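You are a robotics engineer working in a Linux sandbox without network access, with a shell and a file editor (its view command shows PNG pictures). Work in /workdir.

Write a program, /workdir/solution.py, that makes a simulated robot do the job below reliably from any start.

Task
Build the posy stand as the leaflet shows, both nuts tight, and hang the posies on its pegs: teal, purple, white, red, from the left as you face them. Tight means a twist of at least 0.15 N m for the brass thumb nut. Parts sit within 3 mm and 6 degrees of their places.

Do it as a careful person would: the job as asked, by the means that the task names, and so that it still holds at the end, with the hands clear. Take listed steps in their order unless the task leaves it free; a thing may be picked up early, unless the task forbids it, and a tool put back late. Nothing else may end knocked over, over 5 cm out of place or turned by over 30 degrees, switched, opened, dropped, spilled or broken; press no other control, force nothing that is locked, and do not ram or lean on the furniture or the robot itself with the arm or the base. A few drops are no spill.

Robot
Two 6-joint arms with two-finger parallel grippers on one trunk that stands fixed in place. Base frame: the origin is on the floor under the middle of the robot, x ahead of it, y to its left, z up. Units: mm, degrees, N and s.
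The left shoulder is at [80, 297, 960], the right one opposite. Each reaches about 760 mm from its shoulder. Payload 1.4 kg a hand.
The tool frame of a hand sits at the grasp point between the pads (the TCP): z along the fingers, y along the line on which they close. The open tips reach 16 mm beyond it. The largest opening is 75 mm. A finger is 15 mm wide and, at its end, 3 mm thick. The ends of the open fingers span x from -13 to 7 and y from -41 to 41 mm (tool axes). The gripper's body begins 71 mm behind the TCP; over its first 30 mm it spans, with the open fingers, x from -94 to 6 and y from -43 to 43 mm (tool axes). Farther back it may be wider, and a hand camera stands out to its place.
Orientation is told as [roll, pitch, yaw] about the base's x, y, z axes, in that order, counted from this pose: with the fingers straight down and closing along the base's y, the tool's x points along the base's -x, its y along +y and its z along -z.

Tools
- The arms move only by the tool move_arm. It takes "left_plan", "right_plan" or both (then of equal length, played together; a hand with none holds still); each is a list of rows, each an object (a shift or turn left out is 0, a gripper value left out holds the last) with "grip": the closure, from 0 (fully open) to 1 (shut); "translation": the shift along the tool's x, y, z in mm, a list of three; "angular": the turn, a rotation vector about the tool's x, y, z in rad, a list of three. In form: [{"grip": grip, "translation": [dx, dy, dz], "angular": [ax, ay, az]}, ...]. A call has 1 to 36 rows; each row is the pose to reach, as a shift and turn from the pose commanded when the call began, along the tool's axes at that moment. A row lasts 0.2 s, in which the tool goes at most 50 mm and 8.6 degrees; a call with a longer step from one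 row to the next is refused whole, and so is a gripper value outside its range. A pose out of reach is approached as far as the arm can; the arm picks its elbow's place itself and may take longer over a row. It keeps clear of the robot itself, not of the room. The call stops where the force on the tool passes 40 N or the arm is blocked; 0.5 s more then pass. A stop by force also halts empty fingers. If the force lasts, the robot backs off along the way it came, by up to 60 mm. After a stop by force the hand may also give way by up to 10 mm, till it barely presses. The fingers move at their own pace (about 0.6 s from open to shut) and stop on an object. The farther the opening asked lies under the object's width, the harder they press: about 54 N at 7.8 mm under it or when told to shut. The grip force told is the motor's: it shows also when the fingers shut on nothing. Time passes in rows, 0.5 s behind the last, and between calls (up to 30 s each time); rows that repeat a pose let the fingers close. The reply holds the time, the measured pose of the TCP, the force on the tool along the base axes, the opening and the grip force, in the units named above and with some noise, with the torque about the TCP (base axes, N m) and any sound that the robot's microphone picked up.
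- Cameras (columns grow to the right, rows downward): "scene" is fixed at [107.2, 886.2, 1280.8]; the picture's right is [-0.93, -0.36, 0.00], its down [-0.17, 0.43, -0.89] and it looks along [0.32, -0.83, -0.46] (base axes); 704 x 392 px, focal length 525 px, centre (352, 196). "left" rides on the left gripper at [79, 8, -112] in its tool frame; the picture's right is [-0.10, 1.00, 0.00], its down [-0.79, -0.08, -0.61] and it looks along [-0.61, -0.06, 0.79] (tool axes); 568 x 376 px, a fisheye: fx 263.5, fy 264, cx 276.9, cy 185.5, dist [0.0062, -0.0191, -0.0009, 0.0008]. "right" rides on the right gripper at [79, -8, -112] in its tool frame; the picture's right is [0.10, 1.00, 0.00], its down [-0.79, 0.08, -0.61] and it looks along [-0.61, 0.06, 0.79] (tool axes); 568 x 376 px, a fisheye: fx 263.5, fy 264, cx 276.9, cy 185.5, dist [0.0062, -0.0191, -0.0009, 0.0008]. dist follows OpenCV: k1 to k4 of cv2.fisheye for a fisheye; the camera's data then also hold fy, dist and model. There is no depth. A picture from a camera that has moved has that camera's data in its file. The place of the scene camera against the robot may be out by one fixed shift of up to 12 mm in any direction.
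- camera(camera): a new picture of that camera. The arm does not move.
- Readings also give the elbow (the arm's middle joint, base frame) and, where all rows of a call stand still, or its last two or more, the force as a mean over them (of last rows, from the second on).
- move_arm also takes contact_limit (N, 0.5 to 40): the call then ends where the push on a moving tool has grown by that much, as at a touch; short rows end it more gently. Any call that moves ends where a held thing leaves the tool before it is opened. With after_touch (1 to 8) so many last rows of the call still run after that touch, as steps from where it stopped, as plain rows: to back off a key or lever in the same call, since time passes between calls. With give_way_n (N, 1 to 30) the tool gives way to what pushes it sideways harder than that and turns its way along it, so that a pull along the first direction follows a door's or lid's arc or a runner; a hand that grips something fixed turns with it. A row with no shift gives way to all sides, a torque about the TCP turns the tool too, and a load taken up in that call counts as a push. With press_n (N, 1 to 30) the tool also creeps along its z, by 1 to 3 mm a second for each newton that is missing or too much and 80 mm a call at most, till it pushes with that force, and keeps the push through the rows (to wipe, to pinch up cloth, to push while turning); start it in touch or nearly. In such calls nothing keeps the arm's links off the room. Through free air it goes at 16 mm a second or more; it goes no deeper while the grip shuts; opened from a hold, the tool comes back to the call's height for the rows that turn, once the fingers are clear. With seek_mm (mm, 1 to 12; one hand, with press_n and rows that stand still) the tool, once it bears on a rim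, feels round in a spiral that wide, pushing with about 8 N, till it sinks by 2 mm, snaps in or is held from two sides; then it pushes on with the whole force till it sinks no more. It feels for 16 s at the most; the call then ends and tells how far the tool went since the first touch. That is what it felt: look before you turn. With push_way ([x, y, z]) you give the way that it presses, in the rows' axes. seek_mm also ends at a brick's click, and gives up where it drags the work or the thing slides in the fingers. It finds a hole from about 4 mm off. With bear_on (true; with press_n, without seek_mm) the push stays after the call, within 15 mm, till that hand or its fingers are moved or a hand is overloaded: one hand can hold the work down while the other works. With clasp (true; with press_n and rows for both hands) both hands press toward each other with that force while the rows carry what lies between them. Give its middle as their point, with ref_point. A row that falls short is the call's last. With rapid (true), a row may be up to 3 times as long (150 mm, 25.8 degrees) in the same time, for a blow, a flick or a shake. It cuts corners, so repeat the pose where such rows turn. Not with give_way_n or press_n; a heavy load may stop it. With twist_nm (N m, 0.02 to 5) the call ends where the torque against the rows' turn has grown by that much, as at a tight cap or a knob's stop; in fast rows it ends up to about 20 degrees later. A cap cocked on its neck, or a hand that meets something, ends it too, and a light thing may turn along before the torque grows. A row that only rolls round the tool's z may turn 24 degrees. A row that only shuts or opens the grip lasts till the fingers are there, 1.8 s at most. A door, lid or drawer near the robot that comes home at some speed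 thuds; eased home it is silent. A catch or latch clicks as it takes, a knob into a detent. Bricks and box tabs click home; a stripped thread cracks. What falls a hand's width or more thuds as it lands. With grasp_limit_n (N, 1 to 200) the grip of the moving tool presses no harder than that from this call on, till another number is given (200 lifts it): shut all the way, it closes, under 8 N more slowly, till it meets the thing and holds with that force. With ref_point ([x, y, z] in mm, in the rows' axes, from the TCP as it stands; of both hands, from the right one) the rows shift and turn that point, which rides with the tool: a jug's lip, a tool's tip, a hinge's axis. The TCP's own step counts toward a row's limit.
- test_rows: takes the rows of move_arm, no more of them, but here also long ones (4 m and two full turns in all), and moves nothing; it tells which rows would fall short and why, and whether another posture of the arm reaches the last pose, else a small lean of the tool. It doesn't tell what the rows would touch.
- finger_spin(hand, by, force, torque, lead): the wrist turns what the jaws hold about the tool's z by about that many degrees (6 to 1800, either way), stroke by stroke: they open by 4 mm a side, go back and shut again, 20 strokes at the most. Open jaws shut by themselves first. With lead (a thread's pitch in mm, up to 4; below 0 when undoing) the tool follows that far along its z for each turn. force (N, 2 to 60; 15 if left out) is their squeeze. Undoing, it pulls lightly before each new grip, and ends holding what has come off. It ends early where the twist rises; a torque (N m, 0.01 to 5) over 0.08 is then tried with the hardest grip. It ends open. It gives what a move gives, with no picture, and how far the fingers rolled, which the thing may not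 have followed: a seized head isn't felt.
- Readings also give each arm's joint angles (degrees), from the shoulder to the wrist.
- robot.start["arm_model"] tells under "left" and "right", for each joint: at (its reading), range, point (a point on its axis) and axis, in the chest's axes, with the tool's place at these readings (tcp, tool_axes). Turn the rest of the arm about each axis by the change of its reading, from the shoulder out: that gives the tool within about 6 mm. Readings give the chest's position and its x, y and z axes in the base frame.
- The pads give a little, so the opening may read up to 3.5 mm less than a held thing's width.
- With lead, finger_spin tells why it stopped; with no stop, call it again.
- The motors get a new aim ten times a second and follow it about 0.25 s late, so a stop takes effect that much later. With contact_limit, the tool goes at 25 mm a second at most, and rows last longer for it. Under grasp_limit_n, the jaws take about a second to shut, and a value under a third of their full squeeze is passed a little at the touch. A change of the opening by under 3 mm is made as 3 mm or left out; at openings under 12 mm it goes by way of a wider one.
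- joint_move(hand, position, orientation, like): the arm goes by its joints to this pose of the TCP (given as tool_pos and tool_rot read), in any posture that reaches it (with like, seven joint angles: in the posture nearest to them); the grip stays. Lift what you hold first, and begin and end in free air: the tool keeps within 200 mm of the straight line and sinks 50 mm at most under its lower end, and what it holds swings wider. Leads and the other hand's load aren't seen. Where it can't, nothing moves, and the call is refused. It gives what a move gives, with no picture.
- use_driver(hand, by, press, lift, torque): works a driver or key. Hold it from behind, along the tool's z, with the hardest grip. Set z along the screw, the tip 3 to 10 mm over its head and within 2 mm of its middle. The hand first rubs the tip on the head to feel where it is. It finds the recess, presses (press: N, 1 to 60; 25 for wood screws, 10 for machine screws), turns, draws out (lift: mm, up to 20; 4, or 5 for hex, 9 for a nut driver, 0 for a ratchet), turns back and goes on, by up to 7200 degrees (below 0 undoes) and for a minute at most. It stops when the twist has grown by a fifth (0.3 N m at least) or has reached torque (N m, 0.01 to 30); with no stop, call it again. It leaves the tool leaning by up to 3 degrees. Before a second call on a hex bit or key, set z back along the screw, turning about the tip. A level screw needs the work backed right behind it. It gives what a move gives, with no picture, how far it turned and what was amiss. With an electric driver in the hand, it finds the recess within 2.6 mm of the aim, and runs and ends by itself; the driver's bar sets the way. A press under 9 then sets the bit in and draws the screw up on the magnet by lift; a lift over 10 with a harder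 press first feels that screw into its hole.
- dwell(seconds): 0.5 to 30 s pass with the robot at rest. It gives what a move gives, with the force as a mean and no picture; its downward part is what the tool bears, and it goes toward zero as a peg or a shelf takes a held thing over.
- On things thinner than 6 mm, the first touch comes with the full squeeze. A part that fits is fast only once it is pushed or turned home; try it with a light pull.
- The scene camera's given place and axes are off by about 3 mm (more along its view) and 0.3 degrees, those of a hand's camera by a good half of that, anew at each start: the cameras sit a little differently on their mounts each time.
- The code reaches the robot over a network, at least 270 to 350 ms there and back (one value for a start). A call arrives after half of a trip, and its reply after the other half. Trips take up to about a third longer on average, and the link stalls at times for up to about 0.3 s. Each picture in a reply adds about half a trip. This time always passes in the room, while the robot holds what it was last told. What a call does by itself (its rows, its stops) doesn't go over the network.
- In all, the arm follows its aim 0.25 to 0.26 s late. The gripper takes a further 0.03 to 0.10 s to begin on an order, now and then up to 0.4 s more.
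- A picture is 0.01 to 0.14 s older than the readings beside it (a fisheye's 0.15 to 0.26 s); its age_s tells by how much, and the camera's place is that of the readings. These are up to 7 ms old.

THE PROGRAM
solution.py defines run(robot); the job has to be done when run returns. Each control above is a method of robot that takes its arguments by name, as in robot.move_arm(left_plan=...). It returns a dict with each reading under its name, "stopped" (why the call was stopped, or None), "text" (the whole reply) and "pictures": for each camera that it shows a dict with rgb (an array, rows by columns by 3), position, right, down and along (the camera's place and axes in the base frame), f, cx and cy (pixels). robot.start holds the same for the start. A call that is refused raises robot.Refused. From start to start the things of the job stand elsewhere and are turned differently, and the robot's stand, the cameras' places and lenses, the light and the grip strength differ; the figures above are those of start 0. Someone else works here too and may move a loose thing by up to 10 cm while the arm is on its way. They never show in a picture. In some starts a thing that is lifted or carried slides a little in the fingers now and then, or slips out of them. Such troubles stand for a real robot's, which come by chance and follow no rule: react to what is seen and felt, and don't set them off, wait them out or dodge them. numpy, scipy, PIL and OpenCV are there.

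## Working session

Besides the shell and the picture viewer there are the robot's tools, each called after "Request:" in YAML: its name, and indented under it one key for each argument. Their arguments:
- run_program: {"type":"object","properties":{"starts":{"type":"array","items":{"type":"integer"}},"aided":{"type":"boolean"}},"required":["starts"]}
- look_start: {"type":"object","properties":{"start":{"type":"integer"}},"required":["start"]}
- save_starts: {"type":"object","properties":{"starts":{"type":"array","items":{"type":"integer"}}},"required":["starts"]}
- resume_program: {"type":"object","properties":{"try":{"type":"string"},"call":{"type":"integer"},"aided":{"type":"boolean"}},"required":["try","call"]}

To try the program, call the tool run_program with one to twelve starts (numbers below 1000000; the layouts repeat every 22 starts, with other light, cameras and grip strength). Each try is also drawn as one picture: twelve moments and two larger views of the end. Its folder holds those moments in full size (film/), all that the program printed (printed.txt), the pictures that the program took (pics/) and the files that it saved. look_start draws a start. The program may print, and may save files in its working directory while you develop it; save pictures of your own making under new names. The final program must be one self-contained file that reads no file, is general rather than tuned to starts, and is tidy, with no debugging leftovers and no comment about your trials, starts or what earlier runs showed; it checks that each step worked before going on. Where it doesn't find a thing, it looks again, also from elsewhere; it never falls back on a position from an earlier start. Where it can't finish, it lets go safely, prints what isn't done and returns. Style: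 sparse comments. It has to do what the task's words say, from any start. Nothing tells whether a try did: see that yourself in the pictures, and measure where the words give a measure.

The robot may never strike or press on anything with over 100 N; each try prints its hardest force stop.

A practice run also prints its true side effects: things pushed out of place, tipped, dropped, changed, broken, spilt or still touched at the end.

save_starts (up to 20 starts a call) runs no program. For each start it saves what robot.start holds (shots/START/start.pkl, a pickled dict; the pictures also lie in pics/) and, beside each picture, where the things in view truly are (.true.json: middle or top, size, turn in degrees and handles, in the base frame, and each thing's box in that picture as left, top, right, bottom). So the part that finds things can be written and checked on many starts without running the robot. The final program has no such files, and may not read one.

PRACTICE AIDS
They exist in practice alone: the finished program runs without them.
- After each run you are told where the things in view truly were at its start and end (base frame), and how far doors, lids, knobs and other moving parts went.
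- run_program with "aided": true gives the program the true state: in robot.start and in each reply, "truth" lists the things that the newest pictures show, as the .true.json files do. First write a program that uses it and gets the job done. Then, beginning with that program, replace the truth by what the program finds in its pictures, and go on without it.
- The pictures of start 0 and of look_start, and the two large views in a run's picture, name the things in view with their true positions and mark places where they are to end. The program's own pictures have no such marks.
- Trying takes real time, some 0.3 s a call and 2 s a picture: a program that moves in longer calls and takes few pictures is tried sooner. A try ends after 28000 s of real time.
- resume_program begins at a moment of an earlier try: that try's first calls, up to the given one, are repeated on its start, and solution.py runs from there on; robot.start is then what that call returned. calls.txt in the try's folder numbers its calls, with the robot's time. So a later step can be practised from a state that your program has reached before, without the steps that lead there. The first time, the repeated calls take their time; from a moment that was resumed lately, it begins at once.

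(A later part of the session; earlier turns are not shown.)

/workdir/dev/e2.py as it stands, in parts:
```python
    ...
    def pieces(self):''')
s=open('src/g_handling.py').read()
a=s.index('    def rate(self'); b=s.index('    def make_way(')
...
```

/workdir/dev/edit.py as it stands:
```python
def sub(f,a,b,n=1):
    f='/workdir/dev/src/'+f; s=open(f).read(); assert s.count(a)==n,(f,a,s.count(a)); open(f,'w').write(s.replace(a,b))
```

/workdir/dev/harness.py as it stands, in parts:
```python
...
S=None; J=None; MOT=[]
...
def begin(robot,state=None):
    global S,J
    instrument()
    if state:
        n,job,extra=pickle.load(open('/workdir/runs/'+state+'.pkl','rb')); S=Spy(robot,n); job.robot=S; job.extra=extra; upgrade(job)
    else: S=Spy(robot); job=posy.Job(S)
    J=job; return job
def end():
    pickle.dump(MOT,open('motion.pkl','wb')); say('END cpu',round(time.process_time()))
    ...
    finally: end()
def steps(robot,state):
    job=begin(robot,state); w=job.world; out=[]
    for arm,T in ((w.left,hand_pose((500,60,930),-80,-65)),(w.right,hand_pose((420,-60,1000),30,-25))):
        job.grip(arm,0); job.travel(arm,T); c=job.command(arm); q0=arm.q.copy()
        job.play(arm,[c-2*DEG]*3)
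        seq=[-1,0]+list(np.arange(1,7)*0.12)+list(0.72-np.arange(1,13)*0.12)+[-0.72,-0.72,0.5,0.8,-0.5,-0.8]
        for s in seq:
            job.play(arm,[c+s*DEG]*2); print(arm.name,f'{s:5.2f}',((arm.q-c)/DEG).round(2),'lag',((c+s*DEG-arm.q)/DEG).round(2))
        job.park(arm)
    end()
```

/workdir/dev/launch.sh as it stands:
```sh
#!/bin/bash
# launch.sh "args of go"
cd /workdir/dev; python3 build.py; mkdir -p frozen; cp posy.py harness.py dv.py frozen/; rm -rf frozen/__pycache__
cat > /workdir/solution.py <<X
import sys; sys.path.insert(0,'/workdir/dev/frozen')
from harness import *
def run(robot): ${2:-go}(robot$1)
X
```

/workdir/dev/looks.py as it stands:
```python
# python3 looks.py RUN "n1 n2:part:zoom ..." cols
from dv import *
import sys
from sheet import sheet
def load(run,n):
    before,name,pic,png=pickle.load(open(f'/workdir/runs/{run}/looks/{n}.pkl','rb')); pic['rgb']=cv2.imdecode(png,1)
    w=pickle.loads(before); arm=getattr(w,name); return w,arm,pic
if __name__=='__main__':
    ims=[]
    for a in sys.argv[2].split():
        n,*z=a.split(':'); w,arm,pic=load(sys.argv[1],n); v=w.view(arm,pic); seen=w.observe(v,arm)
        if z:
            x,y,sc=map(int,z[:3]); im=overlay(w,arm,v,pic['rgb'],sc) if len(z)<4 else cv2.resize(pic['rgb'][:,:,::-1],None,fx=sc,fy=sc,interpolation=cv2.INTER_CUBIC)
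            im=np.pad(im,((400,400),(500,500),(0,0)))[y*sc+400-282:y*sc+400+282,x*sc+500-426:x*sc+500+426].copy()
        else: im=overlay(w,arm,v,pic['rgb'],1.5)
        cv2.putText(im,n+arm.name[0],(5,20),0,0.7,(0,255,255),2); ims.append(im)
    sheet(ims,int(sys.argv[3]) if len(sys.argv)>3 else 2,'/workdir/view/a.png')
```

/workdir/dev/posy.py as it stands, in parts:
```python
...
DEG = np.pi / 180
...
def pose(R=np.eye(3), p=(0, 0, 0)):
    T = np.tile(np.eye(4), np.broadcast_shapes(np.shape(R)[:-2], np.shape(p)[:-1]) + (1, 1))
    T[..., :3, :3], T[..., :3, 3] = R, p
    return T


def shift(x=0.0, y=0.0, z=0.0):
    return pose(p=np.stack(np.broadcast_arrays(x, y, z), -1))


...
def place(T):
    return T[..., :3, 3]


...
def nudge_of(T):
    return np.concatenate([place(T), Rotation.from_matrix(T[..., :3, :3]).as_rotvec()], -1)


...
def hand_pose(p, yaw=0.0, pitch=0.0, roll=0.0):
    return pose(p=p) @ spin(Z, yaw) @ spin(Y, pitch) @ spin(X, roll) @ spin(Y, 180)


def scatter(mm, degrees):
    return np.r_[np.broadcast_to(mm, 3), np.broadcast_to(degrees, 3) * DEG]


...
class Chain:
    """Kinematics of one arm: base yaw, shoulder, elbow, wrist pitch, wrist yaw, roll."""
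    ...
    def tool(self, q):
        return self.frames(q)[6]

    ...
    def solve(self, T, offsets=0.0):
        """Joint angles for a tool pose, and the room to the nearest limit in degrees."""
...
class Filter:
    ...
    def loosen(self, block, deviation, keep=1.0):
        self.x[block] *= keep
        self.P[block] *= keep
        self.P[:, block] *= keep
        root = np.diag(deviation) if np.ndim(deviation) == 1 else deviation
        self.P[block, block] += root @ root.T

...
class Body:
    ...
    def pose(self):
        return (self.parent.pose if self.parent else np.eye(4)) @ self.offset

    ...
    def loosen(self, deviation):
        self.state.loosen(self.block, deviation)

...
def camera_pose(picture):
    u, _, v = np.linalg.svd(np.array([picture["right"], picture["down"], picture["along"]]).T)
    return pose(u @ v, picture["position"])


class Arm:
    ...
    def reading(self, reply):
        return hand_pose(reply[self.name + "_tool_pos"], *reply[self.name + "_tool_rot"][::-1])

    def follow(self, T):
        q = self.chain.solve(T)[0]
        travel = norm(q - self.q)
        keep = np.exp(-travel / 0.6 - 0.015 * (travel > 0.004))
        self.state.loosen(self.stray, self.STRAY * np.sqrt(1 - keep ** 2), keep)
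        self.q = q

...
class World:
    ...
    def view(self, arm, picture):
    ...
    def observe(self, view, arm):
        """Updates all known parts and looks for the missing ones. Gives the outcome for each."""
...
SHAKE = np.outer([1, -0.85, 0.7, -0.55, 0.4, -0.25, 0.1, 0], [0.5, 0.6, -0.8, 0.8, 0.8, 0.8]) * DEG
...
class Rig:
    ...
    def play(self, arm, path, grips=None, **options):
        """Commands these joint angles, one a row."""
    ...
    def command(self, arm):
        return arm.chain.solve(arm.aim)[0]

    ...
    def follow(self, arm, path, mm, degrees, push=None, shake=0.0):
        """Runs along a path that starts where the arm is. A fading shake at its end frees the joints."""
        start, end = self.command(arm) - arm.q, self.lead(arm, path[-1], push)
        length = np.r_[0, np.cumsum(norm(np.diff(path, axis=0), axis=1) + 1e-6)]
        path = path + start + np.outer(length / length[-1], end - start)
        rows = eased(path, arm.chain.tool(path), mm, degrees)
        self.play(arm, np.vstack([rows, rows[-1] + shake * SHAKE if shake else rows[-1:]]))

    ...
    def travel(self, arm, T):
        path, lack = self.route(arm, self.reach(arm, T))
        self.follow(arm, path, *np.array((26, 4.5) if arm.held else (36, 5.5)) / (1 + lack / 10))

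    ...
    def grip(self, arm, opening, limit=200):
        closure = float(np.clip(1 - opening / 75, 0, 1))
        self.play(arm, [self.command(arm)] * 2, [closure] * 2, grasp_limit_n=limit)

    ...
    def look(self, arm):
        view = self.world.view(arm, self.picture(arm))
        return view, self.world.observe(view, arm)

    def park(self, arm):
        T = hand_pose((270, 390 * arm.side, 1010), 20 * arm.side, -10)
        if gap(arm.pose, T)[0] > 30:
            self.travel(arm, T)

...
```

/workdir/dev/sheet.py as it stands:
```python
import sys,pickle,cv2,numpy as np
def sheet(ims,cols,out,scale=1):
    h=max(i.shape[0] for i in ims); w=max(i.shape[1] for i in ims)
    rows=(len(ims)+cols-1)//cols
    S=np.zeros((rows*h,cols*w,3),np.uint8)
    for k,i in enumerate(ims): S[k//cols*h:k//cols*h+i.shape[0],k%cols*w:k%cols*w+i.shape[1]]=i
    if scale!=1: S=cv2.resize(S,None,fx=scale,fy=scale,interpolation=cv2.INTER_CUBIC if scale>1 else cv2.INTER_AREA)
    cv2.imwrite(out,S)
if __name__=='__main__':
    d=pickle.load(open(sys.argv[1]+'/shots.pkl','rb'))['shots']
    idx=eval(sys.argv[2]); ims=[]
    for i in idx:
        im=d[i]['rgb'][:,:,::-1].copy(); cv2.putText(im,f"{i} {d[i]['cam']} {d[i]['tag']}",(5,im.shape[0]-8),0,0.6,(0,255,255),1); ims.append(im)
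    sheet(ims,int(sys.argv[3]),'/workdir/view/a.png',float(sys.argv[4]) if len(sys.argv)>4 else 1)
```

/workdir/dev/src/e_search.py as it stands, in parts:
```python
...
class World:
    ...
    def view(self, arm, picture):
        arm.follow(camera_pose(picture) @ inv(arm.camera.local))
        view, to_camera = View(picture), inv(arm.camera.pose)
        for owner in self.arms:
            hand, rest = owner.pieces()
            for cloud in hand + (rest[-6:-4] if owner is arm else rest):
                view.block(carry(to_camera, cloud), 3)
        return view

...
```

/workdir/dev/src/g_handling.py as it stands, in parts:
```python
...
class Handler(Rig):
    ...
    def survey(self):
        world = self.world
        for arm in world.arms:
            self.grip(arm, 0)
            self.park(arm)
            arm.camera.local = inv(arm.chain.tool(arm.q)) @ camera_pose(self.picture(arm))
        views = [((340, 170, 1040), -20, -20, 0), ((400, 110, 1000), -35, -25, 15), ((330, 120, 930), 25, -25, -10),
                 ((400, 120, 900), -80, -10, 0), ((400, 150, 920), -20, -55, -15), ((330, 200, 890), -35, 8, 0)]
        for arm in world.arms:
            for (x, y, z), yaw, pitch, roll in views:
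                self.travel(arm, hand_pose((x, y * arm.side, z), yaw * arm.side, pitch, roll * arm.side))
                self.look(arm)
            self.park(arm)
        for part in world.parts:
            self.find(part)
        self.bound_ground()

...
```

```bash
cd /workdir/dev; python3 - <<'E'
s=open('harness.py').read()
i=s.index('def steps(')
s=s[:i]+'''def steps(robot,state):
    job=begin(robot,state); w=job.world; out=[]
    for arm,T in ((w.right,hand_pose((400,-60,900),30,-25)),):
        job.grip(arm,0); job.travel(arm,T); c=job.command(arm); q0=arm.q.copy()
        job.play(arm,[c-2*DEG]*3)
        seq=[-1,0]+list(np.arange(1,7)*0.12)+list(0.72-np.arange(1,13)*0.12)+[-0.72,-0.72,0.5,0.8,-0.5,-0.8]
        for s in seq:
            job.play(arm,[c+s*DEG]*2); r={k:v for k,v in S.last.items() if k not in('pictures','truth')}; q=arm.q.copy(); aim=arm.aim.copy()
            job.look(arm); out.append((s,c,aim,r,q,arm.q.copy(),S.n))
        job.park(arm)
    pickle.dump(out,open('steps.pkl','wb')); print(r['text']); end()
'''
open('harness.py','w').write(s)
E
./launch.sh ",'029_start209/state_32'" steps
```

```text
(no output)
```

Request:
resume_program:
  try: "029_start209"
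  call: 32
  aided: true

```text
start 209: the program ran to its end; ended at 169 s after 56 calls; force stops 0; side effects: none; picture: runs/031_start209/film.png
truly, at the start (base frame, mm): stand base middle [531.0, 146.0, 753.0], turned -85.0 degrees; square post middle [598.0, 364.0, 751.0], turned -84.0 degrees; square post middle [566.0, 452.0, 751.0], turned -74.0 degrees; peg rail middle [394.0, 133.0, 751.0], turned -102.0 degrees; teal posy middle [507.0, -148.0, 751.0], turned -79.0 degrees; purple posy middle [335.0, -146.0, 751.0], turned -93.0 degrees; white posy middle [338.0, -70.0, 751.0], turned -88.0 degrees; red posy middle [504.0, -70.0, 751.0], turned -90.0 degrees; brass thumb nut middle [296.0, 72.0, 747.0], turned 119.0 degrees; brass thumb nut middle [285.0, 21.0, 747.0], turned -109.0 degrees
truly, at the end (base frame, mm): stand base middle [531.0, 146.0, 753.0], turned -85.0 degrees; square post middle [598.0, 364.0, 751.0], turned -84.0 degrees; square post middle [566.0, 452.0, 751.0], turned -74.0 degrees; peg rail middle [394.0, 133.0, 751.0], turned -102.0 degrees; teal posy middle [507.0, -148.0, 751.0], turned -79.0 degrees; purple posy middle [335.0, -146.0, 751.0], turned -93.0 degrees; white posy middle [338.0, -70.0, 751.0], turned -88.0 degrees; red posy middle [504.0, -70.0, 751.0], turned -90.0 degrees; brass thumb nut middle [296.0, 72.0, 747.0], turned 119.0 degrees; brass thumb nut middle [285.0, 21.0, 747.0], turned -109.0 degrees; red berry cluster middle [522.0, 617.0, 766.0], turned 169.0 degrees; cream rose middle [522.0, 693.0, 766.0], turned 132.0 degrees
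t: 163.3
left_tool_pos: [278.2, 407.2, 1010.2]
left_tool_rot: [4.7, -13.3, 16.7]
left_contact_force: [0.0, 0.0, -0.2]
left_ft_torque: [0.02, 0.01, -0.01]
left_gripper_width: 0.0
left_grasp_force: 41.8
left_joint angles: [-22.8, -9.1, 0.0, 105.4, 70.0, 93.3, -5.9]
left_elbow: [40.0, 292.0, 1220.9]
right_tool_pos: [421.6, -56.7, 909.3]
right_tool_rot: [-1.2, -28.3, 31.3]
right_contact_force: [0.9, -0.6, 0.7]
right_ft_torque: [0.0, 0.02, 0.0]
right_gripper_width: 0.0
right_grasp_force: 36.4
right_joint angles: [34.7, 21.6, 0.0, 96.8, 33.5, 92.8, 3.0]
right_elbow: [155.9, -233.0, 1205.1]
right joints allow a turn about the tool's z of: [120.0, -120.0]
chest position: [-0.0, -0.0, 960.1]
chest axes: [[1.0, 0.0, 0.0], [0.0, 1.0, 0.0], [0.0, 0.0, 1.0]]
[88 169] END cpu 9
```

```bash
cd /workdir/dev; cat > m4.py <<'E'
from looks import *
out=pickle.load(open('/workdir/runs/031_start209/steps.pkl','rb'))
C=Chain((60,-300,960))
w0,arm0,_=load('031_start209',out[1][-1])
for s,c,aim,r,q,q2,n in out:
    J=np.array(r['right_joint angles'])[[0,1,3,4,5,6]]; J=np.array([J[0],J[1],J[2]-90,J[3],J[4]-90,-J[5]])
    if s==-1: print(c/DEG,J)
    T=arm0.reading(r); T2=C.tool(q2)
    # vision only
    w,arm,pic=load('031_start209',n); w=pickle.loads(pickle.dumps(w0)); arm=w.right
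    w.state.P[:]=0; w.state.loosen(arm.stray,scatter(3,1)); v=w.view(arm,pic); before=arm.pose; w.state.loosen(arm.stray,scatter(3,1)); seen=w.observe(v,arm)
    e=lambda T: np.r_[place(T)-place(aim),Rotation.from_matrix((T@inv(aim))[:3,:3]).as_rotvec()/DEG].round(2)
    d=np.r_[place(arm.pose)-place(before),Rotation.from_matrix((arm.pose@inv(before))[:3,:3]).as_rotvec()/DEG].round(2)
    print(f'{s:5.2f}','J',(J-c/DEG).round(2),'q',((q-c)/DEG).round(2),'pic',((q2-c)/DEG).round(2),'\n      read-aim',e(T),'pic-aim',e(T2),'vis-pic',d)
E
python3 m4.py
```

```text
[35.32 22.07  7.55 34.27 -2.03  3.45] [34.6 21.   6.4 32.8  3.3 -2.6]
-1.00 J [-0.72 -1.07 -1.15 -1.47  5.33 -6.05] q [-0.71 -1.08 -1.2  -1.39 -1.16 -0.84] pic [-0.73 -1.31 -0.72 -1.66 -1.24 -0.86] 
      read-aim [ 1.14  3.06  2.3   0.33 -0.6   0.07] pic-aim [ 0.41  2.06  1.66  0.28 -0.66  0.03] vis-pic [ 0.15 -0.12 -0.03  0.02  0.01 -0.01]
 0.00 J [ 0.18 -0.27  0.45 -0.47  4.43 -7.05] q [ 0.24 -0.28  0.48 -0.59 -0.38  0.18] pic [ 0.18 -0.53  0.85 -0.66 -0.38  0.09] 
      read-aim [-0.34  0.75  0.08  0.01 -0.47 -0.09] pic-aim [-1.18 -0.48  0.01 -0.04 -0.46 -0.07] vis-pic [-0.46  0.3  -0.58 -0.02 -0.01 -0.  ]
 0.12 J [ 0.28  0.03  0.15  0.03  4.13 -7.15] q [ 0.3   0.07  0.14  0.09 -0.06  0.25] pic [ 0.24 -0.14  0.52 -0.1  -0.05  0.2 ] 
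      read-aim [-0.45  0.78  0.32 -0.05 -0.12 -0.02] pic-aim [-1.02 -0.17 -0.05 -0.05 -0.14 -0.03] vis-pic [-0.41  0.23 -0.31  0.    0.01  0.03]
 0.24 J [ 0.28  0.03  0.35 -0.17  4.13 -7.15] q [ 0.3   0.04  0.41 -0.26 -0.07  0.25] pic [ 0.26 -0.16  0.76 -0.36 -0.06  0.23] 
      read-aim [ 1.34  0.42  1.05  0.08 -0.59 -0.08] pic-aim [ 0.51 -0.49  0.78  0.06 -0.55 -0.09] vis-pic [-0.32  0.17 -0.16 -0.02 -0.01  0.02]
 0.36 J [ 0.38  0.13  0.55 -0.07  3.83 -7.45] q [ 0.4   0.21  0.52 -0.05  0.19  0.62] pic [ 0.35 -0.1   0.99 -0.27  0.22  0.53] 
      read-aim [ 0.84  0.57  0.68  0.2  -0.36 -0.27] pic-aim [-0.03 -0.44  0.62  0.23 -0.41 -0.22] vis-pic [-0.13  0.11 -0.42  0.    0.02  0.02]
 0.48 J [ 0.38  0.63  0.45  0.43  3.73 -7.25] q [0.42 0.65 0.35 0.47 0.36 0.4 ] pic [0.34 0.38 0.83 0.23 0.36 0.29] 
      read-aim [ 0.94 -0.37 -0.51 -0.13 -0.06 -0.03] pic-aim [ 0.23 -1.68 -0.9  -0.16 -0.1  -0.01] vis-pic [-0.34  0.44 -0.14  0.01 -0.01 -0.02]
 0.60 J [ 0.48  0.73  0.45  0.43  3.43 -7.45] q [0.48 0.69 0.51 0.35 0.7  0.54] pic [0.39 0.58 0.73 0.32 0.69 0.48] 
      read-aim [ 1.55  0.3   0.09  0.2  -0.16 -0.03] pic-aim [ 1.2  -0.86 -0.27  0.12 -0.11 -0.07] vis-pic [-0.76  0.49 -0.63 -0.01 -0.06  0.04]
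 0.72 J [ 0.68  0.83  0.55  0.53  3.43 -7.65] q [0.68 0.83 0.58 0.45 0.6  0.83] pic [0.63 0.53 1.01 0.34 0.64 0.71] 
      read-aim [ 1.76  0.59  0.28  0.13 -0.29 -0.19] pic-aim [ 0.72 -0.55  0.25  0.11 -0.28 -0.11] vis-pic [-0.17  0.25 -0.47  0.01  0.01  0.01]
 0.60 J [ 0.58  0.73  0.45  0.63  3.43 -7.65] q [0.6  0.81 0.46 0.58 0.63 0.75] pic [0.54 0.54 0.87 0.45 0.66 0.68] 
      read-aim [ 0.35  0.5  -0.71  0.05  0.09 -0.13] pic-aim [-0.51 -0.63 -0.82  0.04  0.1  -0.11] vis-pic [-0.56  0.8  -0.51  0.    0.04  0.07]
 0.48 J [ 0.38  0.73  0.55  0.33  3.43 -7.45] q [0.39 0.76 0.48 0.4  0.7  0.56] pic [0.36 0.5  0.93 0.19 0.69 0.48] 
      read-aim [-0.06  0.03 -1.91  0.07  0.31 -0.07] pic-aim [-0.88 -0.96 -2.25  0.05  0.26 -0.03] vis-pic [-1.31  1.57 -0.37  0.    0.07  0.21]
 0.36 J [ 0.38  0.73  0.45  0.43  3.83 -7.35] q [0.42 0.79 0.34 0.55 0.24 0.5 ] pic [0.4  0.47 0.82 0.34 0.26 0.44] 
      read-aim [-1.06 -0.53 -3.12 -0.39  0.45 -0.11] pic-aim [-2.07 -1.4  -3.17 -0.37  0.41 -0.07] vis-pic [-1.18  1.22 -0.66  0.01  0.03  0.16]
 0.24 J [ 0.38  0.33  0.45  0.13  3.83 -7.35] q [0.38 0.33 0.51 0.14 0.2  0.44] pic [ 0.35  0.11  0.89 -0.02  0.28  0.37] 
      read-aim [-1.56  0.22 -1.95 -0.11  0.24 -0.05] pic-aim [-2.47 -0.48 -2.28 -0.08  0.27  0.01] vis-pic [-1.19  1.44 -0.53 -0.    0.03  0.21]
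 0.12 J [ 0.28  0.33  0.15  0.23  3.83 -7.15] q [ 0.25  0.37 -0.01  0.32  0.24  0.31] pic [0.19 0.14 0.48 0.06 0.26 0.18] 
      read-aim [-1.15  0.98 -1.28 -0.03  0.36  0.01] pic-aim [-1.91 -0.2  -1.97 -0.06  0.34  0.08] vis-pic [-1.43  1.5  -0.52  0.02  0.05  0.22]
 0.00 J [ 0.08  0.23 -0.15  0.33  3.83 -7.05] q [ 0.11  0.31 -0.16  0.33  0.19  0.18] pic [0.08 0.08 0.21 0.08 0.27 0.09] 
      read-aim [-1.54  0.75 -1.72 -0.07  0.53  0.03] pic-aim [-2.05  0.31 -1.78  0.02  0.46  0.12] vis-pic [-1.41  1.41 -0.51 -0.    0.04  0.22]
-0.12 J [ 0.08  0.23 -0.15  0.23  4.13 -6.85] q [ 0.1   0.26 -0.13  0.17 -0.13 -0.01] pic [ 0.07  0.08  0.18  0.07 -0.09 -0.12] 
      read-aim [-2.22  0.53 -2.97 -0.35  0.55  0.12] pic-aim [-2.96 -0.24 -3.27 -0.38  0.58  0.21] vis-pic [-1.51  1.43 -0.5   0.03  0.07  0.22]
-0.24 J [-0.22  0.13 -0.25 -0.17  4.13 -6.55] q [-0.18  0.2  -0.24 -0.17 -0.04 -0.28] pic [-0.23 -0.08  0.2  -0.32 -0.07 -0.4 ] 
      read-aim [-1.19  0.42 -3.24 -0.16  0.51  0.19] pic-aim [-2.02 -0.88 -3.46 -0.24  0.48  0.23] vis-pic [-1.41  1.95 -0.43  0.01  0.05  0.25]
-0.36 J [-0.32 -0.07 -0.35 -0.37  4.33 -6.75] q [-0.31 -0.03 -0.33 -0.35 -0.24 -0.14] pic [-0.36 -0.26  0.06 -0.52 -0.21 -0.22] 
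      read-aim [-0.95  0.42 -2.61 -0.05  0.42 -0.09] pic-aim [-1.64 -0.48 -2.81 -0.04  0.4  -0.06] vis-pic [-1.28  1.64 -0.56  0.01  0.06  0.22]
-0.48 J [-0.52 -0.07 -0.85 -0.07  4.23 -6.65] q [-0.55 -0.03 -0.85 -0.13 -0.2  -0.27] pic [-0.57 -0.25 -0.45 -0.28 -0.21 -0.3 ] 
      read-aim [-0.21  0.44 -1.69  0.04  0.55 -0.12] pic-aim [-1.07 -0.48 -2.06  0.01  0.55 -0.13] vis-pic [-1.45  1.71 -0.39 -0.01  0.01  0.23]
-0.60 J [-0.52 -0.07 -1.15  0.03  4.63 -6.45] q [-0.54 -0.1  -1.16  0.07 -0.57 -0.36] pic [-0.58 -0.28 -0.8  -0.12 -0.57 -0.48] 
      read-aim [-0.67  0.46 -1.39 -0.23  0.58 -0.13] pic-aim [-1.17 -0.41 -1.81 -0.27  0.54 -0.07] vis-pic [-1.66  1.72 -0.58 -0.   -0.    0.23]
-0.72 J [-0.82 -0.47 -0.95 -0.47  4.63 -6.25] q [-0.82 -0.43 -0.92 -0.53 -0.57 -0.63] pic [-0.83 -0.66 -0.61 -0.59 -0.54 -0.7 ] 
      read-aim [ 0.19 -0.2  -1.19 -0.01  0.32 -0.11] pic-aim [-0.73 -0.92 -1.23 -0.03  0.34 -0.05] vis-pic [-1.24  1.38 -0.83  0.01  0.01  0.22]
-0.72 J [-0.82 -0.47 -0.95 -0.47  4.63 -6.25] q [-0.82 -0.43 -0.92 -0.53 -0.57 -0.63] pic [-0.83 -0.66 -0.61 -0.6  -0.54 -0.7 ] 
      read-aim [ 0.19 -0.2  -1.19 -0.01  0.32 -0.11] pic-aim [-0.72 -0.92 -1.22 -0.03  0.33 -0.05] vis-pic [-1.18  1.24 -0.58 -0.    0.07  0.22]
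-0.72 J [-0.82 -0.47 -0.95 -0.47  4.63 -6.25] q [-0.82 -0.44 -0.94 -0.51 -0.57 -0.63] pic [-0.84 -0.66 -0.61 -0.6  -0.55 -0.7 ] 
      read-aim [ 0.19 -0.2  -1.09 -0.01  0.32 -0.11] pic-aim [-0.71 -0.92 -1.22 -0.03  0.33 -0.05] vis-pic [-1.24  1.25 -0.7   0.01  0.04  0.21]
 0.50 J [ 0.28  0.43  0.05  0.53  3.43 -7.25] q [0.27 0.41 0.05 0.51 0.55 0.33] pic [0.21 0.2  0.41 0.34 0.61 0.25] 
      read-aim [ 3.04  0.08  3.05  0.3  -0.45 -0.06] pic-aim [ 2.36 -0.77  2.8   0.32 -0.45 -0.02] vis-pic [-0.08  0.09 -0.3  -0.03 -0.   -0.  ]
 0.80 J [ 0.78  0.73  0.45  0.83  3.13 -7.85] q [0.76 0.82 0.45 0.77 0.84 1.  ] pic [0.71 0.48 0.89 0.65 0.88 0.94] 
      read-aim [ 1.68  1.18  1.73  0.31 -0.23 -0.21] pic-aim [ 0.61  0.09  1.91  0.33 -0.23 -0.18] vis-pic [-0.1   0.3  -0.48 -0.    0.03  0.02]
-0.50 J [-0.42  0.13 -0.85 -0.07  4.23 -6.75] q [-0.4   0.06 -0.71 -0.16 -0.15 -0.14] pic [-0.46 -0.13 -0.45 -0.21 -0.17 -0.24] 
      read-aim [-1.81  1.21 -3.37 -0.    0.83 -0.06] pic-aim [-2.28  0.16 -3.35 -0.06  0.81 -0.04] vis-pic [-1.63  1.7  -0.55  0.03  0.08  0.25]
-0.80 J [-0.62 -0.47 -0.75 -0.77  4.83 -6.45] q [-0.61 -0.51 -0.69 -0.88 -0.78 -0.45] pic [-0.64 -0.69 -0.43 -0.91 -0.81 -0.53] 
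      read-aim [-1.37  1.19 -2.63 -0.02  0.36 -0.11] pic-aim [-2.03  0.31 -2.68 -0.09  0.36 -0.08] vis-pic [-1.56  1.67 -0.84  0.04  0.03  0.26]
```

```bash
cd /workdir/dev; cat > m5.py <<'E'
from looks import *
import os
for run in sys.argv[1:]:
    M={m[0]:m for m in pickle.load(open(f'/workdir/runs/{run}/motion.pkl','rb'))}
    rows={'left':[],'right':[]}
    for f in sorted(glob.glob(f'/workdir/runs/{run}/looks/*.pkl'),key=lambda f:int(f.split('/')[-1][:-4])):
        n=int(f.split('/')[-1][:-4]); before,name,pic,png=pickle.load(open(f,'rb'))
        if n-1 not in M or M[n-1][1]!=name: continue
        C=Chain((60,300*(1 if name=='left' else -1),960)); T=C.tool(M[n-1][5]); K=camera_pose(pic)
        rows[name].append((T,K,len(M[n-1][4]),M[n-1][5]))
        if len(rows[name])==1: w=pickle.loads(before); rows[name+'L']=getattr(w,name).camera.local
    for name in ('left','right'):
        T,K,L,q=map(np.array,zip(*rows[name])); loc=rows[name+'L']
        E=inv(T)@K@inv(loc); d=nudge_of(E)*np.r_[1,1,1,[1/DEG]*3]
        dw=place(K@inv(loc))-place(T)
        print(run,name,len(T),'tool median',np.median(d,0),'mad',1.48*np.median(np.abs(d-np.median(d,0)),0),'world',np.median(dw,0),1.48*np.median(np.abs(dw-np.median(dw,0)),0))
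        # joint fit: const in tool + const in world
        A=np.concatenate([T[:,:3,:3],np.tile(np.eye(3),(len(T),1,1))],2).reshape(-1,6); x=np.linalg.lstsq(A,dw.ravel(),rcond=None)[0]; r=(dw.ravel()-A@x).reshape(-1,3)
        print('     fit tool',x[:3],'world',x[3:],'res',1.48*np.median(np.abs(r),0),r.std(0))
E
python3 m5.py 029_start2{01,05,09,10}
```

```text
029_start201 left 42 tool median [ 0.07  0.58  0.19  0.05 -0.12 -0.02] mad [0.34 0.64 0.24 0.04 0.05 0.02] world [ 0.59  0.25 -0.18] [0.56 0.26 0.19]
     fit tool [0.39 0.51 0.17] world [ 0.63 -0.09  0.15] res [0.2  0.2  0.19] [0.22 0.3  0.22]
029_start201 right 38 tool median [ 0.77 -0.18 -0.09 -0.05 -0.02  0.01] mad [0.72 0.28 0.48 0.05 0.03 0.03] world [ 0.   -0.39 -0.33] [0.33 0.55 0.33]
     fit tool [ 0.62  0.46 -0.78] world [ 0.78 -0.59 -0.59] res [0.18 0.18 0.15] [0.18 0.19 0.14]
029_start205 left 54 tool median [ 0.22  0.09  0.01  0.04 -0.03  0.01] mad [0.35 0.27 0.27 0.04 0.04 0.03] world [-0.02 -0.12 -0.13] [0.36 0.25 0.21]
     fit tool [ 0.25  0.49 -0.15] world [ 0.28 -0.47 -0.14] res [0.2  0.15 0.17] [0.17 0.21 0.24]
029_start205 right 19 tool median [ 0.31  0.55 -0.51 -0.02  0.01  0.02] mad [0.45 0.15 0.74 0.03 0.04 0.04] world [-0.98  0.07 -0.08] [0.47 0.35 0.18]
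     fit tool [-0.14  1.24 -0.59] world [-0.03 -0.88 -0.57] res [0.2  0.17 0.19] [0.17 0.14 0.18]
029_start209 left 200 tool median [-0.03  1.98  0.11 -0.15  0.04 -0.07] mad [0.25 0.23 0.23 0.04 0.03 0.03] world [1.98 0.12 0.18] [0.22 0.26 0.19]
     fit tool [ 0.17  1.28 -0.27] world [ 0.77 -0.26 -0.11] res [0.19 0.22 0.18] [0.37 0.43 0.49]
029_start209 right 6 tool median [ 1.18 -0.31 -0.32 -0.   -0.03 -0.02] mad [0.46 0.22 0.26 0.02 0.03 0.02] world [-0.54 -0.88 -0.09] [0.45 0.32 0.39]
     fit tool [ 1.07  0.61 -1.06] world [ 0.77 -0.77 -0.66] res [0.14 0.06 0.08] [0.15 0.05 0.08]
029_start210 left 44 tool median [-0.24 -0.19 -0.06 -0.06  0.02  0.03] mad [0.29 0.43 0.25 0.04 0.05 0.04] world [-0.15 -0.13  0.12] [0.33 0.34 0.25]
     fit tool [-0.47 -0.39  0.1 ] world [-0.48  0.23  0.04] res [0.16 0.23 0.16] [0.18 0.2  0.16]
029_start210 right 35 tool median [-0.42  0.44  0.05 -0.09  0.04 -0.05] mad [0.53 0.29 0.36 0.06 0.04 0.04] world [-0.3   0.67  0.24] [0.34 0.31 0.25]
     fit tool [-0.8  -0.11 -0.46] world [-0.51  0.56 -0.53] res [0.22 0.16 0.2 ] [0.22 0.22 0.18]
```

```bash
cd /workdir/dev; python3 - <<'E'
from edit import sub
sub('e_search.py',"""        arm.follow(camera_pose(picture) @ inv(arm.camera.local))
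""","")
sub('g_handling.py',"""            self.grip(arm, 0)
            self.park(arm)
            arm.camera.local""","""            self.park(arm)
            self.grip(arm, 0)
            arm.camera.local""")
s=open('harness.py').read()
i=s.index('def steps(')
s=s[:i]+'''def steps(robot,state):
    job=begin(robot,state); w=job.world; out=[]; rng=np.random.default_rng(0)
    for arm,T in ((w.right,hand_pose((420,-40,960),30,-25)),(w.left,hand_pose((500,60,900),-80,-65))):
        job.grip(arm,0); job.travel(arm,T); T0=arm.aim.copy(); Q=lambda T: arm.chain.solve(T)[0]
        down=Q(shift(z=-10)@T0)-Q(T0); sg=np.where(np.abs(down)>0.1*DEG,np.sign(down),1); print('down',(down/DEG).round(2))
        def rec(tag,target):
            R=arm.chain.tool(arm.q); print(arm.name,tag,(place(R-target)).round(2),(Rotation.from_matrix((R@inv(target))[:3,:3]).as_rotvec()/DEG).round(2),((Q(target)-arm.q)/DEG).round(2))
        def ease(a,b,n): t=np.linspace(0,1,n+1)[1:,None]; return list(a+(b-a)*t*t*(3-2*t))
        for mode in ('slow','fast','shake','bigshake'):
            for i in range(6):
                target=shift(*rng.normal(0,1,3))@T0; q=Q(target); s0=q-1.5*down-sg*1.2*DEG; c=job.command(arm)
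                if mode=='slow': rows=ease(c,s0,3)+[s0]+ease(s0,q,6)+[q]
                if mode=='fast': rows=ease(c,s0,2)+[s0]+ease(s0,q,2)+[q]
                if mode=='shake': rows=ease(c,s0,2)+[s0]+ease(s0,q,3)+list(q+SHAKE)
                if mode=='bigshake': rows=ease(c,s0,2)+[s0]+ease(s0,q,3)+list(q+np.outer([1,1,-.8,-.8,.6,.6,-.45,-.45,.3,.3,-.15,-.15,0],[.6,.6,-.8,.8,.8,.8])*DEG)
                job.play(arm,rows); rec(mode,target)
                t2=shift(z=-5)@target; job.play(arm,[Q(t2)]*2 if i%2 else ease(q,Q(t2),4)+[Q(t2)]); rec('     then '+('quick' if i%2 else 'slow'),t2)
        job.park(arm)
    end()
'''
open('harness.py','w').write(s)
E
./launch.sh ",'029_start209/state_32'" steps
```

```text
(no output)
```

Request:
resume_program:
  try: "029_start209"
  call: 32
  aided: true

```text
start 209: the program ran to its end; ended at 368 s after 102 calls; force stops 0; side effects: none; picture: runs/032_start209/film.png
truly, at the start (base frame, mm): stand base middle [531.0, 146.0, 753.0], turned -85.0 degrees; square post middle [598.0, 364.0, 751.0], turned -84.0 degrees; square post middle [566.0, 452.0, 751.0], turned -74.0 degrees; peg rail middle [394.0, 133.0, 751.0], turned -102.0 degrees; teal posy middle [507.0, -148.0, 751.0], turned -79.0 degrees; purple posy middle [335.0, -146.0, 751.0], turned -93.0 degrees; white posy middle [338.0, -70.0, 751.0], turned -88.0 degrees; red posy middle [504.0, -70.0, 751.0], turned -90.0 degrees; brass thumb nut middle [296.0, 72.0, 747.0], turned 119.0 degrees; brass thumb nut middle [285.0, 21.0, 747.0], turned -109.0 degrees
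truly, at the end (base frame, mm): stand base middle [531.0, 146.0, 753.0], turned -85.0 degrees; square post middle [598.0, 364.0, 751.0], turned -84.0 degrees; square post middle [566.0, 452.0, 751.0], turned -74.0 degrees; peg rail middle [394.0, 133.0, 751.0], turned -102.0 degrees; teal posy middle [507.0, -148.0, 751.0], turned -79.0 degrees; purple posy middle [335.0, -146.0, 751.0], turned -93.0 degrees; white posy middle [338.0, -70.0, 751.0], turned -88.0 degrees; red posy middle [504.0, -70.0, 751.0], turned -90.0 degrees; brass thumb nut middle [296.0, 72.0, 747.0], turned 119.0 degrees; brass thumb nut middle [285.0, 21.0, 747.0], turned -109.0 degrees; red berry cluster middle [522.0, 617.0, 766.0], turned 169.0 degrees
 -0.09] [ 0.15  0.18  0.28 -0.14 -0.    0.15]
left fast [-0.27 -0.92  1.84] [-0.2   0.01 -0.05] [0.07 0.16 0.04 0.05 0.12 0.26]
left      then quick [ 0.03 -2.12  1.64] [-0.2   0.01 -0.25] [ 0.18 -0.06  0.36 -0.13  0.19  0.16]
left shake [ 0.1   1.28 -0.46] [ 0.01  0.21 -0.  ] [-0.18 -0.08  0.12 -0.37  0.16 -0.15]
left      then slow [-0.   -0.32  2.74] [-0.13 -0.3  -0.02] [ 0.03  0.36 -0.08  0.1   0.02  0.06]
left shake [1.64 0.24 1.76] [-0.21 -0.08  0.23] [-0.1   0.    0.21  0.2   0.03  0.36]
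left      then quick [ 0.84 -0.86  4.66] [-0.24 -0.33  0.17] [ 0.07  0.46  0.09  0.17 -0.09  0.42]
left shake [-0.75 -1.18 -2.26] [ 0.03  0.38 -0.16] [ 0.13 -0.35  0.13 -0.11  0.08  0.06]
left      then slow [ 1.05 -0.48  3.34] [-0.12 -0.13 -0.08] [-0.01  0.13  0.53 -0.51  0.12 -0.01]
left shake [-0.38  0.02 -1.31] [0.02 0.25 0.01] [-0.   -0.14 -0.01 -0.04  0.03  0.07]
left      then quick [ 0.22 -0.58  3.09] [-0.12 -0.22 -0.1 ] [ 0.03  0.27  0.19 -0.22  0.09 -0.  ]
left shake [1.16 0.72 0.28] [-0.01 -0.01 -0.05] [-0.14 -0.18  0.39 -0.37  0.15 -0.21]
left      then slow [ 0.86 -0.98  3.98] [-0.13 -0.26 -0.11] [ 0.06  0.24  0.45 -0.4   0.07  0.01]
left shake [-0.53 -0.9  -0.97] [ 0.11  0.11 -0.02] [ 0.15 -0.09 -0.01  0.   -0.14  0.05]
left      then quick [ 0.77 -1.4   3.33] [-0.04 -0.35 -0.03] [ 0.16  0.24  0.29 -0.13 -0.14  0.06]
left bigshake [-0.43 -0.89  0.73] [ 0.08 -0.19 -0.09] [ 0.15  0.14 -0.05 -0.01 -0.13 -0.09]
left      then slow [ 0.67 -0.29  0.33] [ 0.2   0.02 -0.04] [ 0.05 -0.11  0.44 -0.57 -0.13 -0.21]
left bigshake [ 0.98  0.61 -1.61] [0.02 0.29 0.12] [-0.11 -0.36  0.29 -0.14  0.04  0.08]
left      then quick [ 1.28 -0.19  2.59] [-0.12 -0.17  0.11] [-0.02  0.12  0.29 -0.08 -0.02  0.17]
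left bigshake [ 0.09 -1.06 -0.03] [ 0.    0.08 -0.03] [ 0.12 -0.11  0.18 -0.05 -0.05  0.12]
left      then slow [ 1.09 -1.46  4.17] [-0.14 -0.34 -0.03] [ 0.13  0.26  0.4  -0.17 -0.05  0.15]
left bigshake [ 0.11  0.46 -0.09] [-0.    0.03  0.06] [-0.06  0.01 -0.02 -0.    0.01  0.01]
left      then quick [1.71 0.16 2.01] [-0.12 -0.22 -0.  ] [-0.1  -0.04  0.42 -0.17  0.11 -0.04]
left bigshake [ 0.01 -0.46  0.92] [-0.12 -0.22  0.2 ] [ 0.08  0.22 -0.36  0.67 -0.16  0.37]
left      then slow [ 0.21 -1.36  2.12] [-0.01 -0.05  0.04] [ 0.17  0.16  0.23 -0.15 -0.16  0.23]
left bigshake [ 0.62 -1.41 -0.62] [ 0.01  0.12 -0.12] [ 0.13 -0.34  0.43 -0.18  0.01  0.04]
left      then quick [ 1.52 -0.21  2.78] [-0.03 -0.23 -0.  ] [-0.02  0.07  0.51 -0.41 -0.01 -0.07]
[134 368] END cpu 1
```

```bash
cat /workdir/runs/032_start209/printed.txt
```

```text
down [ 0.    0.05  2.2  -2.25  0.    0.  ]
right slow [ 1.59 -0.63  3.24] [ 0.05 -0.4  -0.24] [ 0.1   0.12  0.46 -0.23  0.24 -0.04]
right      then slow [1.19 0.27 2.14] [-0.11 -0.15 -0.24] [-0.02 -0.21  0.78 -0.52  0.27 -0.16]
right slow [ 1.11 -1.03  4.32] [ 0.08 -0.62  0.01] [ 0.08  0.47  0.14 -0.05  0.22  0.22]
right      then quick [1.31 0.17 4.62] [ 0.21 -0.66  0.06] [ 0.    0.38  0.31 -0.03  0.17  0.15]
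right slow [ 0.21 -0.51  2.78] [ 0.15 -0.22 -0.15] [ 0.06  0.3   0.13 -0.16  0.05 -0.08]
right      then slow [ 0.91 -1.31  1.08] [ 0.1  -0.14 -0.25] [ 0.2   0.17 -0.05  0.05  0.03 -0.05]
right slow [ 0.58 -0.54  3.24] [ 0.13 -0.36 -0.3 ] [ 0.04  0.31  0.18 -0.14  0.21 -0.19]
right      then quick [ 0.78 -0.84  3.14] [ 0.07 -0.27 -0.3 ] [ 0.09  0.23  0.31 -0.28  0.18 -0.14]
right slow [ 1.04 -0.75  0.63] [ 0.05 -0.05 -0.15] [ 0.16 -0.03  0.17 -0.07 -0.01 -0.  ]
right      then slow [ 1.04 -0.55  1.63] [ 0.1  -0.14 -0.15] [ 0.13  0.05  0.25 -0.13  0.01 -0.02]
right slow [ 0.55 -1.52  1.3 ] [ 0.15 -0.22  0.15] [ 0.22  0.38 -0.33  0.24 -0.16  0.33]
right      then quick [ 0.75 -0.62  3.3 ] [ 0.2  -0.31  0.15] [ 0.13  0.32  0.18 -0.12 -0.11  0.26]
right fast [-2.4   1.59  1.61] [ 0.1  -0.14  0.05] [-0.36  0.41 -0.28  0.03  0.14 -0.28]
right      then slow [-0.6   0.79  4.01] [ 0.15 -0.22 -0.15] [-0.15  0.28  0.43 -0.45  0.14 -0.27]
right fast [ 1.55 -3.2   1.93] [ 0.07 -0.27 -0.2 ] [ 0.42  0.4  -0.23  0.09 -0.01  0.24]
right      then quick [ 1.05 -2.5   3.13] [ 0.07 -0.27 -0.1 ] [ 0.31  0.41  0.03 -0.17 -0.01  0.23]
right fast [ 1.91 -1.86  1.72] [ 0.1  -0.49 -0.04] [ 0.27  0.34 -0.24  0.36  0.08  0.29]
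right      then slow [ 0.81 -1.26  1.42] [-0.05 -0.23  0.06] [ 0.14  0.18  0.01 -0.03  0.08  0.25]
right fast [ 0.54 -2.91  0.66] [ 0.05 -0.4  -0.24] [ 0.27  0.65 -0.9   0.61  0.16  0.11]
right      then quick [ 0.94 -2.61  2.76] [ 0.18 -0.44 -0.2 ] [ 0.3   0.64 -0.44  0.26  0.06  0.14]
right fast [ 0.83 -1.66  2.94] [ 0.15 -0.22  0.15] [ 0.26  0.35  0.09 -0.15 -0.17  0.37]
right      then slow [ 0.53 -2.46 -0.76] [-0.01  0.03  0.05] [ 0.32  0.21 -0.47  0.25 -0.18  0.32]
right fast [ 2.78 -0.78  2.62] [-0.15 -0.41 -0.03] [ 0.16 -0.2   0.81 -0.36  0.27  0.27]
right      then quick [ 1.98 -0.28  0.12] [-0.03 -0.1  -0.1 ] [ 0.15 -0.28  0.43 -0.08  0.05  0.08]
right shake [ 0.47 -0.24 -1.6 ] [ 0.07  0.08 -0.21] [ 0.09 -0.09 -0.23  0.29 -0.04 -0.16]
right      then slow [0.97 0.26 0.5 ] [ 0.18 -0.09 -0.11] [ 0.07 -0.05  0.14  0.08 -0.06 -0.07]
right shake [ 0.22  0.09 -0.93] [0.15 0.13 0.23] [ 0.1  -0.07 -0.11  0.16 -0.32  0.22]
right      then quick [ 0.22 -0.61 -1.33] [-0.03  0.25  0.19] [ 0.15 -0.18  0.02 -0.05 -0.25  0.25]
right shake [ 0.37 -1.45  0.42] [ 0.07  0.08 -0.01] [ 0.23  0.11 -0.06 -0.07 -0.19  0.15]
right      then slow [ 1.77 -0.95  2.82] [ 0.18 -0.09 -0.01] [ 0.28 -0.03  0.64 -0.42 -0.2   0.2 ]
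right shake [-0.27 -0.92 -0.28] [ 0.12 -0.01 -0.01] [ 0.12  0.26 -0.47  0.28 -0.13  0.05]
right      then quick [ 0.03 -0.72 -0.08] [ 0.12 -0.01 -0.01] [ 0.12  0.17 -0.29  0.2  -0.13  0.06]
right shake [ 0.51 -0.08 -0.88] [-0.11  0.2  -0.15] [ 0.05 -0.32  0.34 -0.25  0.02 -0.11]
right      then slow [ 0.91 -0.58  0.02] [-0.11  0.2  -0.05] [ 0.14 -0.32  0.54 -0.45 -0.07  0.07]
right shake [ 0.02 -0.26 -0.78] [-0.06  0.12  0.15] [ 0.05 -0.09 -0.01 -0.02 -0.11  0.17]
right      then quick [-0.48 -0.96 -2.38] [-0.11  0.2   0.15] [ 0.09 -0.01 -0.47  0.26 -0.13  0.2 ]
right bigshake [-0.2  -0.16 -1.65] [-0.13  0.07  0.  ] [-0.02 -0.08 -0.23  0.17  0.07  0.01]
right      then slow [-0.4  -0.56 -0.65] [-0.13  0.07  0.  ] [ 0.    0.02 -0.14 -0.01  0.06  0.03]
right bigshake [ 1.22 -0.78  0.74] [-0.21  0.02 -0.04] [ 0.12 -0.27  0.6  -0.47  0.11  0.14]
right      then quick [ 1.52 -0.08  0.54] [-0.03 -0.1   0.  ] [ 0.1  -0.22  0.43 -0.14  0.03  0.12]
right bigshake [-0.05 -0.5  -0.16] [ 0.02  0.17 -0.01] [ 0.09 -0.04  0.06 -0.14 -0.14  0.03]
right      then slow [ 0.55 -0.2   1.04] [ 0.12 -0.01 -0.01] [ 0.1  -0.    0.22 -0.14 -0.13  0.04]
right bigshake [ 0.11 -0.79 -1.96] [-0.06  0.12 -0.05] [ 0.1  -0.04 -0.35  0.26 -0.04  0.03]
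right      then quick [-0.19 -0.59 -0.66] [-0.06  0.12 -0.05] [ 0.06 -0.01 -0.1  -0.02 -0.02 -0.01]
right bigshake [-0.67 -0.69 -1.75] [-0.03  0.25 -0.11] [ 0.06  0.01 -0.35  0.11 -0.09 -0.1 ]
right      then slow [ 0.73 -0.09  1.05] [ 0.12 -0.01 -0.11] [ 0.1  -0.05  0.3  -0.17 -0.08 -0.05]
right bigshake [ 0.32 -0.52 -0.2 ] [ 0.07  0.08 -0.01] [ 0.12 -0.01 -0.02  0.01 -0.14  0.06]
right      then quick [ 0.52 -0.62  0.7 ] [ 0.07  0.08 -0.01] [ 0.15 -0.03  0.21 -0.2  -0.16  0.08]
down [ 0.    1.07  0.87 -1.94  0.    0.  ]
left slow [-0.66 -2.52  2.64] [-0.22 -0.21 -0.3 ] [0.25 0.19 0.11 0.06 0.14 0.14]
left      then slow [-0.66 -1.62  3.64] [-0.23 -0.29 -0.32] [ 0.14  0.36  0.09 -0.13  0.23 -0.03]
left slow [-0.73 -0.67  4.32] [-0.22 -0.16 -0.09] [ 0.06  0.55 -0.   -0.2   0.14  0.16]
left      then quick [-0.43 -0.67  3.82] [-0.21 -0.08 -0.17] [ 0.03  0.39  0.19 -0.39  0.23  0.06]
left slow [-0.5  -0.84  3.77] [-0.22 -0.21 -0.3 ] [ 0.04  0.36  0.18 -0.37  0.3  -0.1 ]
left      then slow [-1.1  -0.54  3.77] [-0.22 -0.21 -0.3 ] [ 0.02  0.49 -0.03 -0.3   0.32 -0.12]
left slow [ 0.08 -1.76  4.75] [-0.13 -0.3  -0.32] [ 0.16  0.34  0.49 -0.61  0.15 -0.13]
left      then quick [-0.92 -1.36  4.65] [-0.01 -0.05 -0.26] [ 0.17  0.5   0.39 -0.93  0.07 -0.11]
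left slow [-1.57 -2.37  2.48] [-0.1   0.04 -0.34] [ 0.28  0.26  0.16 -0.39  0.12  0.06]
left      then slow [-0.67 -2.57  3.78] [-0.13 -0.22 -0.3 ] [ 0.29  0.33  0.26 -0.31  0.05  0.06]
left slow [-1.15 -2.88  3.47] [-0.41 -0.02 -0.26] [0.27 0.3  0.05 0.15 0.25 0.47]
left      then quick [-2.05 -2.88  2.27] [-0.42 -0.1  -0.18] [ 0.32  0.4  -0.5   0.78  0.14  0.6 ]
left fast [-0.66 -2.51  2.89] [-0.02 -0.18 -0.19] [ 0.32  0.28  0.19 -0.2  -0.12  0.11]
left      then slow [-0.56 -1.31  2.19] [-0.02 -0.18 -0.09] [ 0.18  0.29 -0.01 -0.06 -0.09  0.06]
left fast [-0.52  0.81  3.43] [-0.33 -0.28 -0.22] [-0.18  0.46 -0.15 -0.07  0.46 -0.15]
left      then quick [-1.52  0.11  3.23] [-0.33 -0.28 -0.32] [-0.07  0.55 -0.36  0.06  0.45 -0.14]
left fast [-0.21 -2.25  4.  ] [-0.21 -0.03 -0.26] [ 0.2   0.23  0.48 -0.49  0.17  0.16]
left      then slow [-0.31 -1.85  3.9 ] [-0.21 -0.08 -0.17] [ 0.17  0.32  0.28 -0.29  0.12  0.22]
left fast [ 0.45 -1.54  1.17] [-0.13 -0.26 -0.31] [ 0.11 -0.1   0.3  -0.04  0.18 -0.15]
left      then quick [ 0.95 -1.44  2.27] [-0.13 -0.3  -0.32] [ 0.08 -0.05  0.51 -0.29  0.21 -0.21]
left fast [ 2.61 -1.96  2.99] [-0.12 -0.22 -0.  ] [ 0.14 -0.21  0.9  -0.27 -0.06  0.22]
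left      then slow [ 0.31 -1.56  2.89] [-0.12 -0.17 -0.09] [ 0.15  0.18  0.28 -0.14 -0.    0.15]
left fast [-0.27 -0.92  1.84] [-0.2   0.01 -0.05] [0.07 0.16 0.04 0.05 0.12 0.26]
left      then quick [ 0.03 -2.12  1.64] [-0.2   0.01 -0.25] [ 0.18 -0.06  0.36 -0.13  0.19  0.16]
left shake [ 0.1   1.28 -0.46] [ 0.01  0.21 -0.  ] [-0.18 -0.08  0.12 -0.37  0.16 -0.15]
left      then slow [-0.   -0.32  2.74] [-0.13 -0.3  -0.02] [ 0.03  0.36 -0.08  0.1   0.02  0.06]
left shake [1.64 0.24 1.76] [-0.21 -0.08  0.23] [-0.1   0.    0.21  0.2   0.03  0.36]
left      then quick [ 0.84 -0.86  4.66] [-0.24 -0.33  0.17] [ 0.07  0.46  0.09  0.17 -0.09  0.42]
left shake [-0.75 -1.18 -2.26] [ 0.03  0.38 -0.16] [ 0.13 -0.35  0.13 -0.11  0.08  0.06]
left      then slow [ 1.05 -0.48  3.34] [-0.12 -0.13 -0.08] [-0.01  0.13  0.53 -0.51  0.12 -0.01]
left shake [-0.38  0.02 -1.31] [0.02 0.25 0.01] [-0.   -0.14 -0.01 -0.04  0.03  0.07]
left      then quick [ 0.22 -0.58  3.09] [-0.12 -0.22 -0.1 ] [ 0.03  0.27  0.19 -0.22  0.09 -0.  ]
left shake [1.16 0.72 0.28] [-0.01 -0.01 -0.05] [-0.14 -0.18  0.39 -0.37  0.15 -0.21]
left      then slow [ 0.86 -0.98  3.98] [-0.13 -0.26 -0.11] [ 0.06  0.24  0.45 -0.4   0.07  0.01]
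left shake [-0.53 -0.9  -0.97] [ 0.11  0.11 -0.02] [ 0.15 -0.09 -0.01  0.   -0.14  0.05]
left      then quick [ 0.77 -1.4   3.33] [-0.04 -0.35 -0.03] [ 0.16  0.24  0.29 -0.13 -0.14  0.06]
left bigshake [-0.43 -0.89  0.73] [ 0.08 -0.19 -0.09] [ 0.15  0.14 -0.05 -0.01 -0.13 -0.09]
left      then slow [ 0.67 -0.29  0.33] [ 0.2   0.02 -0.04] [ 0.05 -0.11  0.44 -0.57 -0.13 -0.21]
left bigshake [ 0.98  0.61 -1.61] [0.02 0.29 0.12] [-0.11 -0.36  0.29 -0.14  0.04  0.08]
left      then quick [ 1.28 -0.19  2.59] [-0.12 -0.17  0.11] [-0.02  0.12  0.29 -0.08 -0.02  0.17]
left bigshake [ 0.09 -1.06 -0.03] [ 0.    0.08 -0.03] [ 0.12 -0.11  0.18 -0.05 -0.05  0.12]
left      then slow [ 1.09 -1.46  4.17] [-0.14 -0.34 -0.03] [ 0.13  0.26  0.4  -0.17 -0.05  0.15]
left bigshake [ 0.11  0.46 -0.09] [-0.    0.03  0.06] [-0.06  0.01 -0.02 -0.    0.01  0.01]
left      then quick [1.71 0.16 2.01] [-0.12 -0.22 -0.  ] [-0.1  -0.04  0.42 -0.17  0.11 -0.04]
left bigshake [ 0.01 -0.46  0.92] [-0.12 -0.22  0.2 ] [ 0.08  0.22 -0.36  0.67 -0.16  0.37]
left      then slow [ 0.21 -1.36  2.12] [-0.01 -0.05  0.04] [ 0.17  0.16  0.23 -0.15 -0.16  0.23]
left bigshake [ 0.62 -1.41 -0.62] [ 0.01  0.12 -0.12] [ 0.13 -0.34  0.43 -0.18  0.01  0.04]
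left      then quick [ 1.52 -0.21  2.78] [-0.03 -0.23 -0.  ] [-0.02  0.07  0.51 -0.41 -0.01 -0.07]
[134 368] END cpu 1
```

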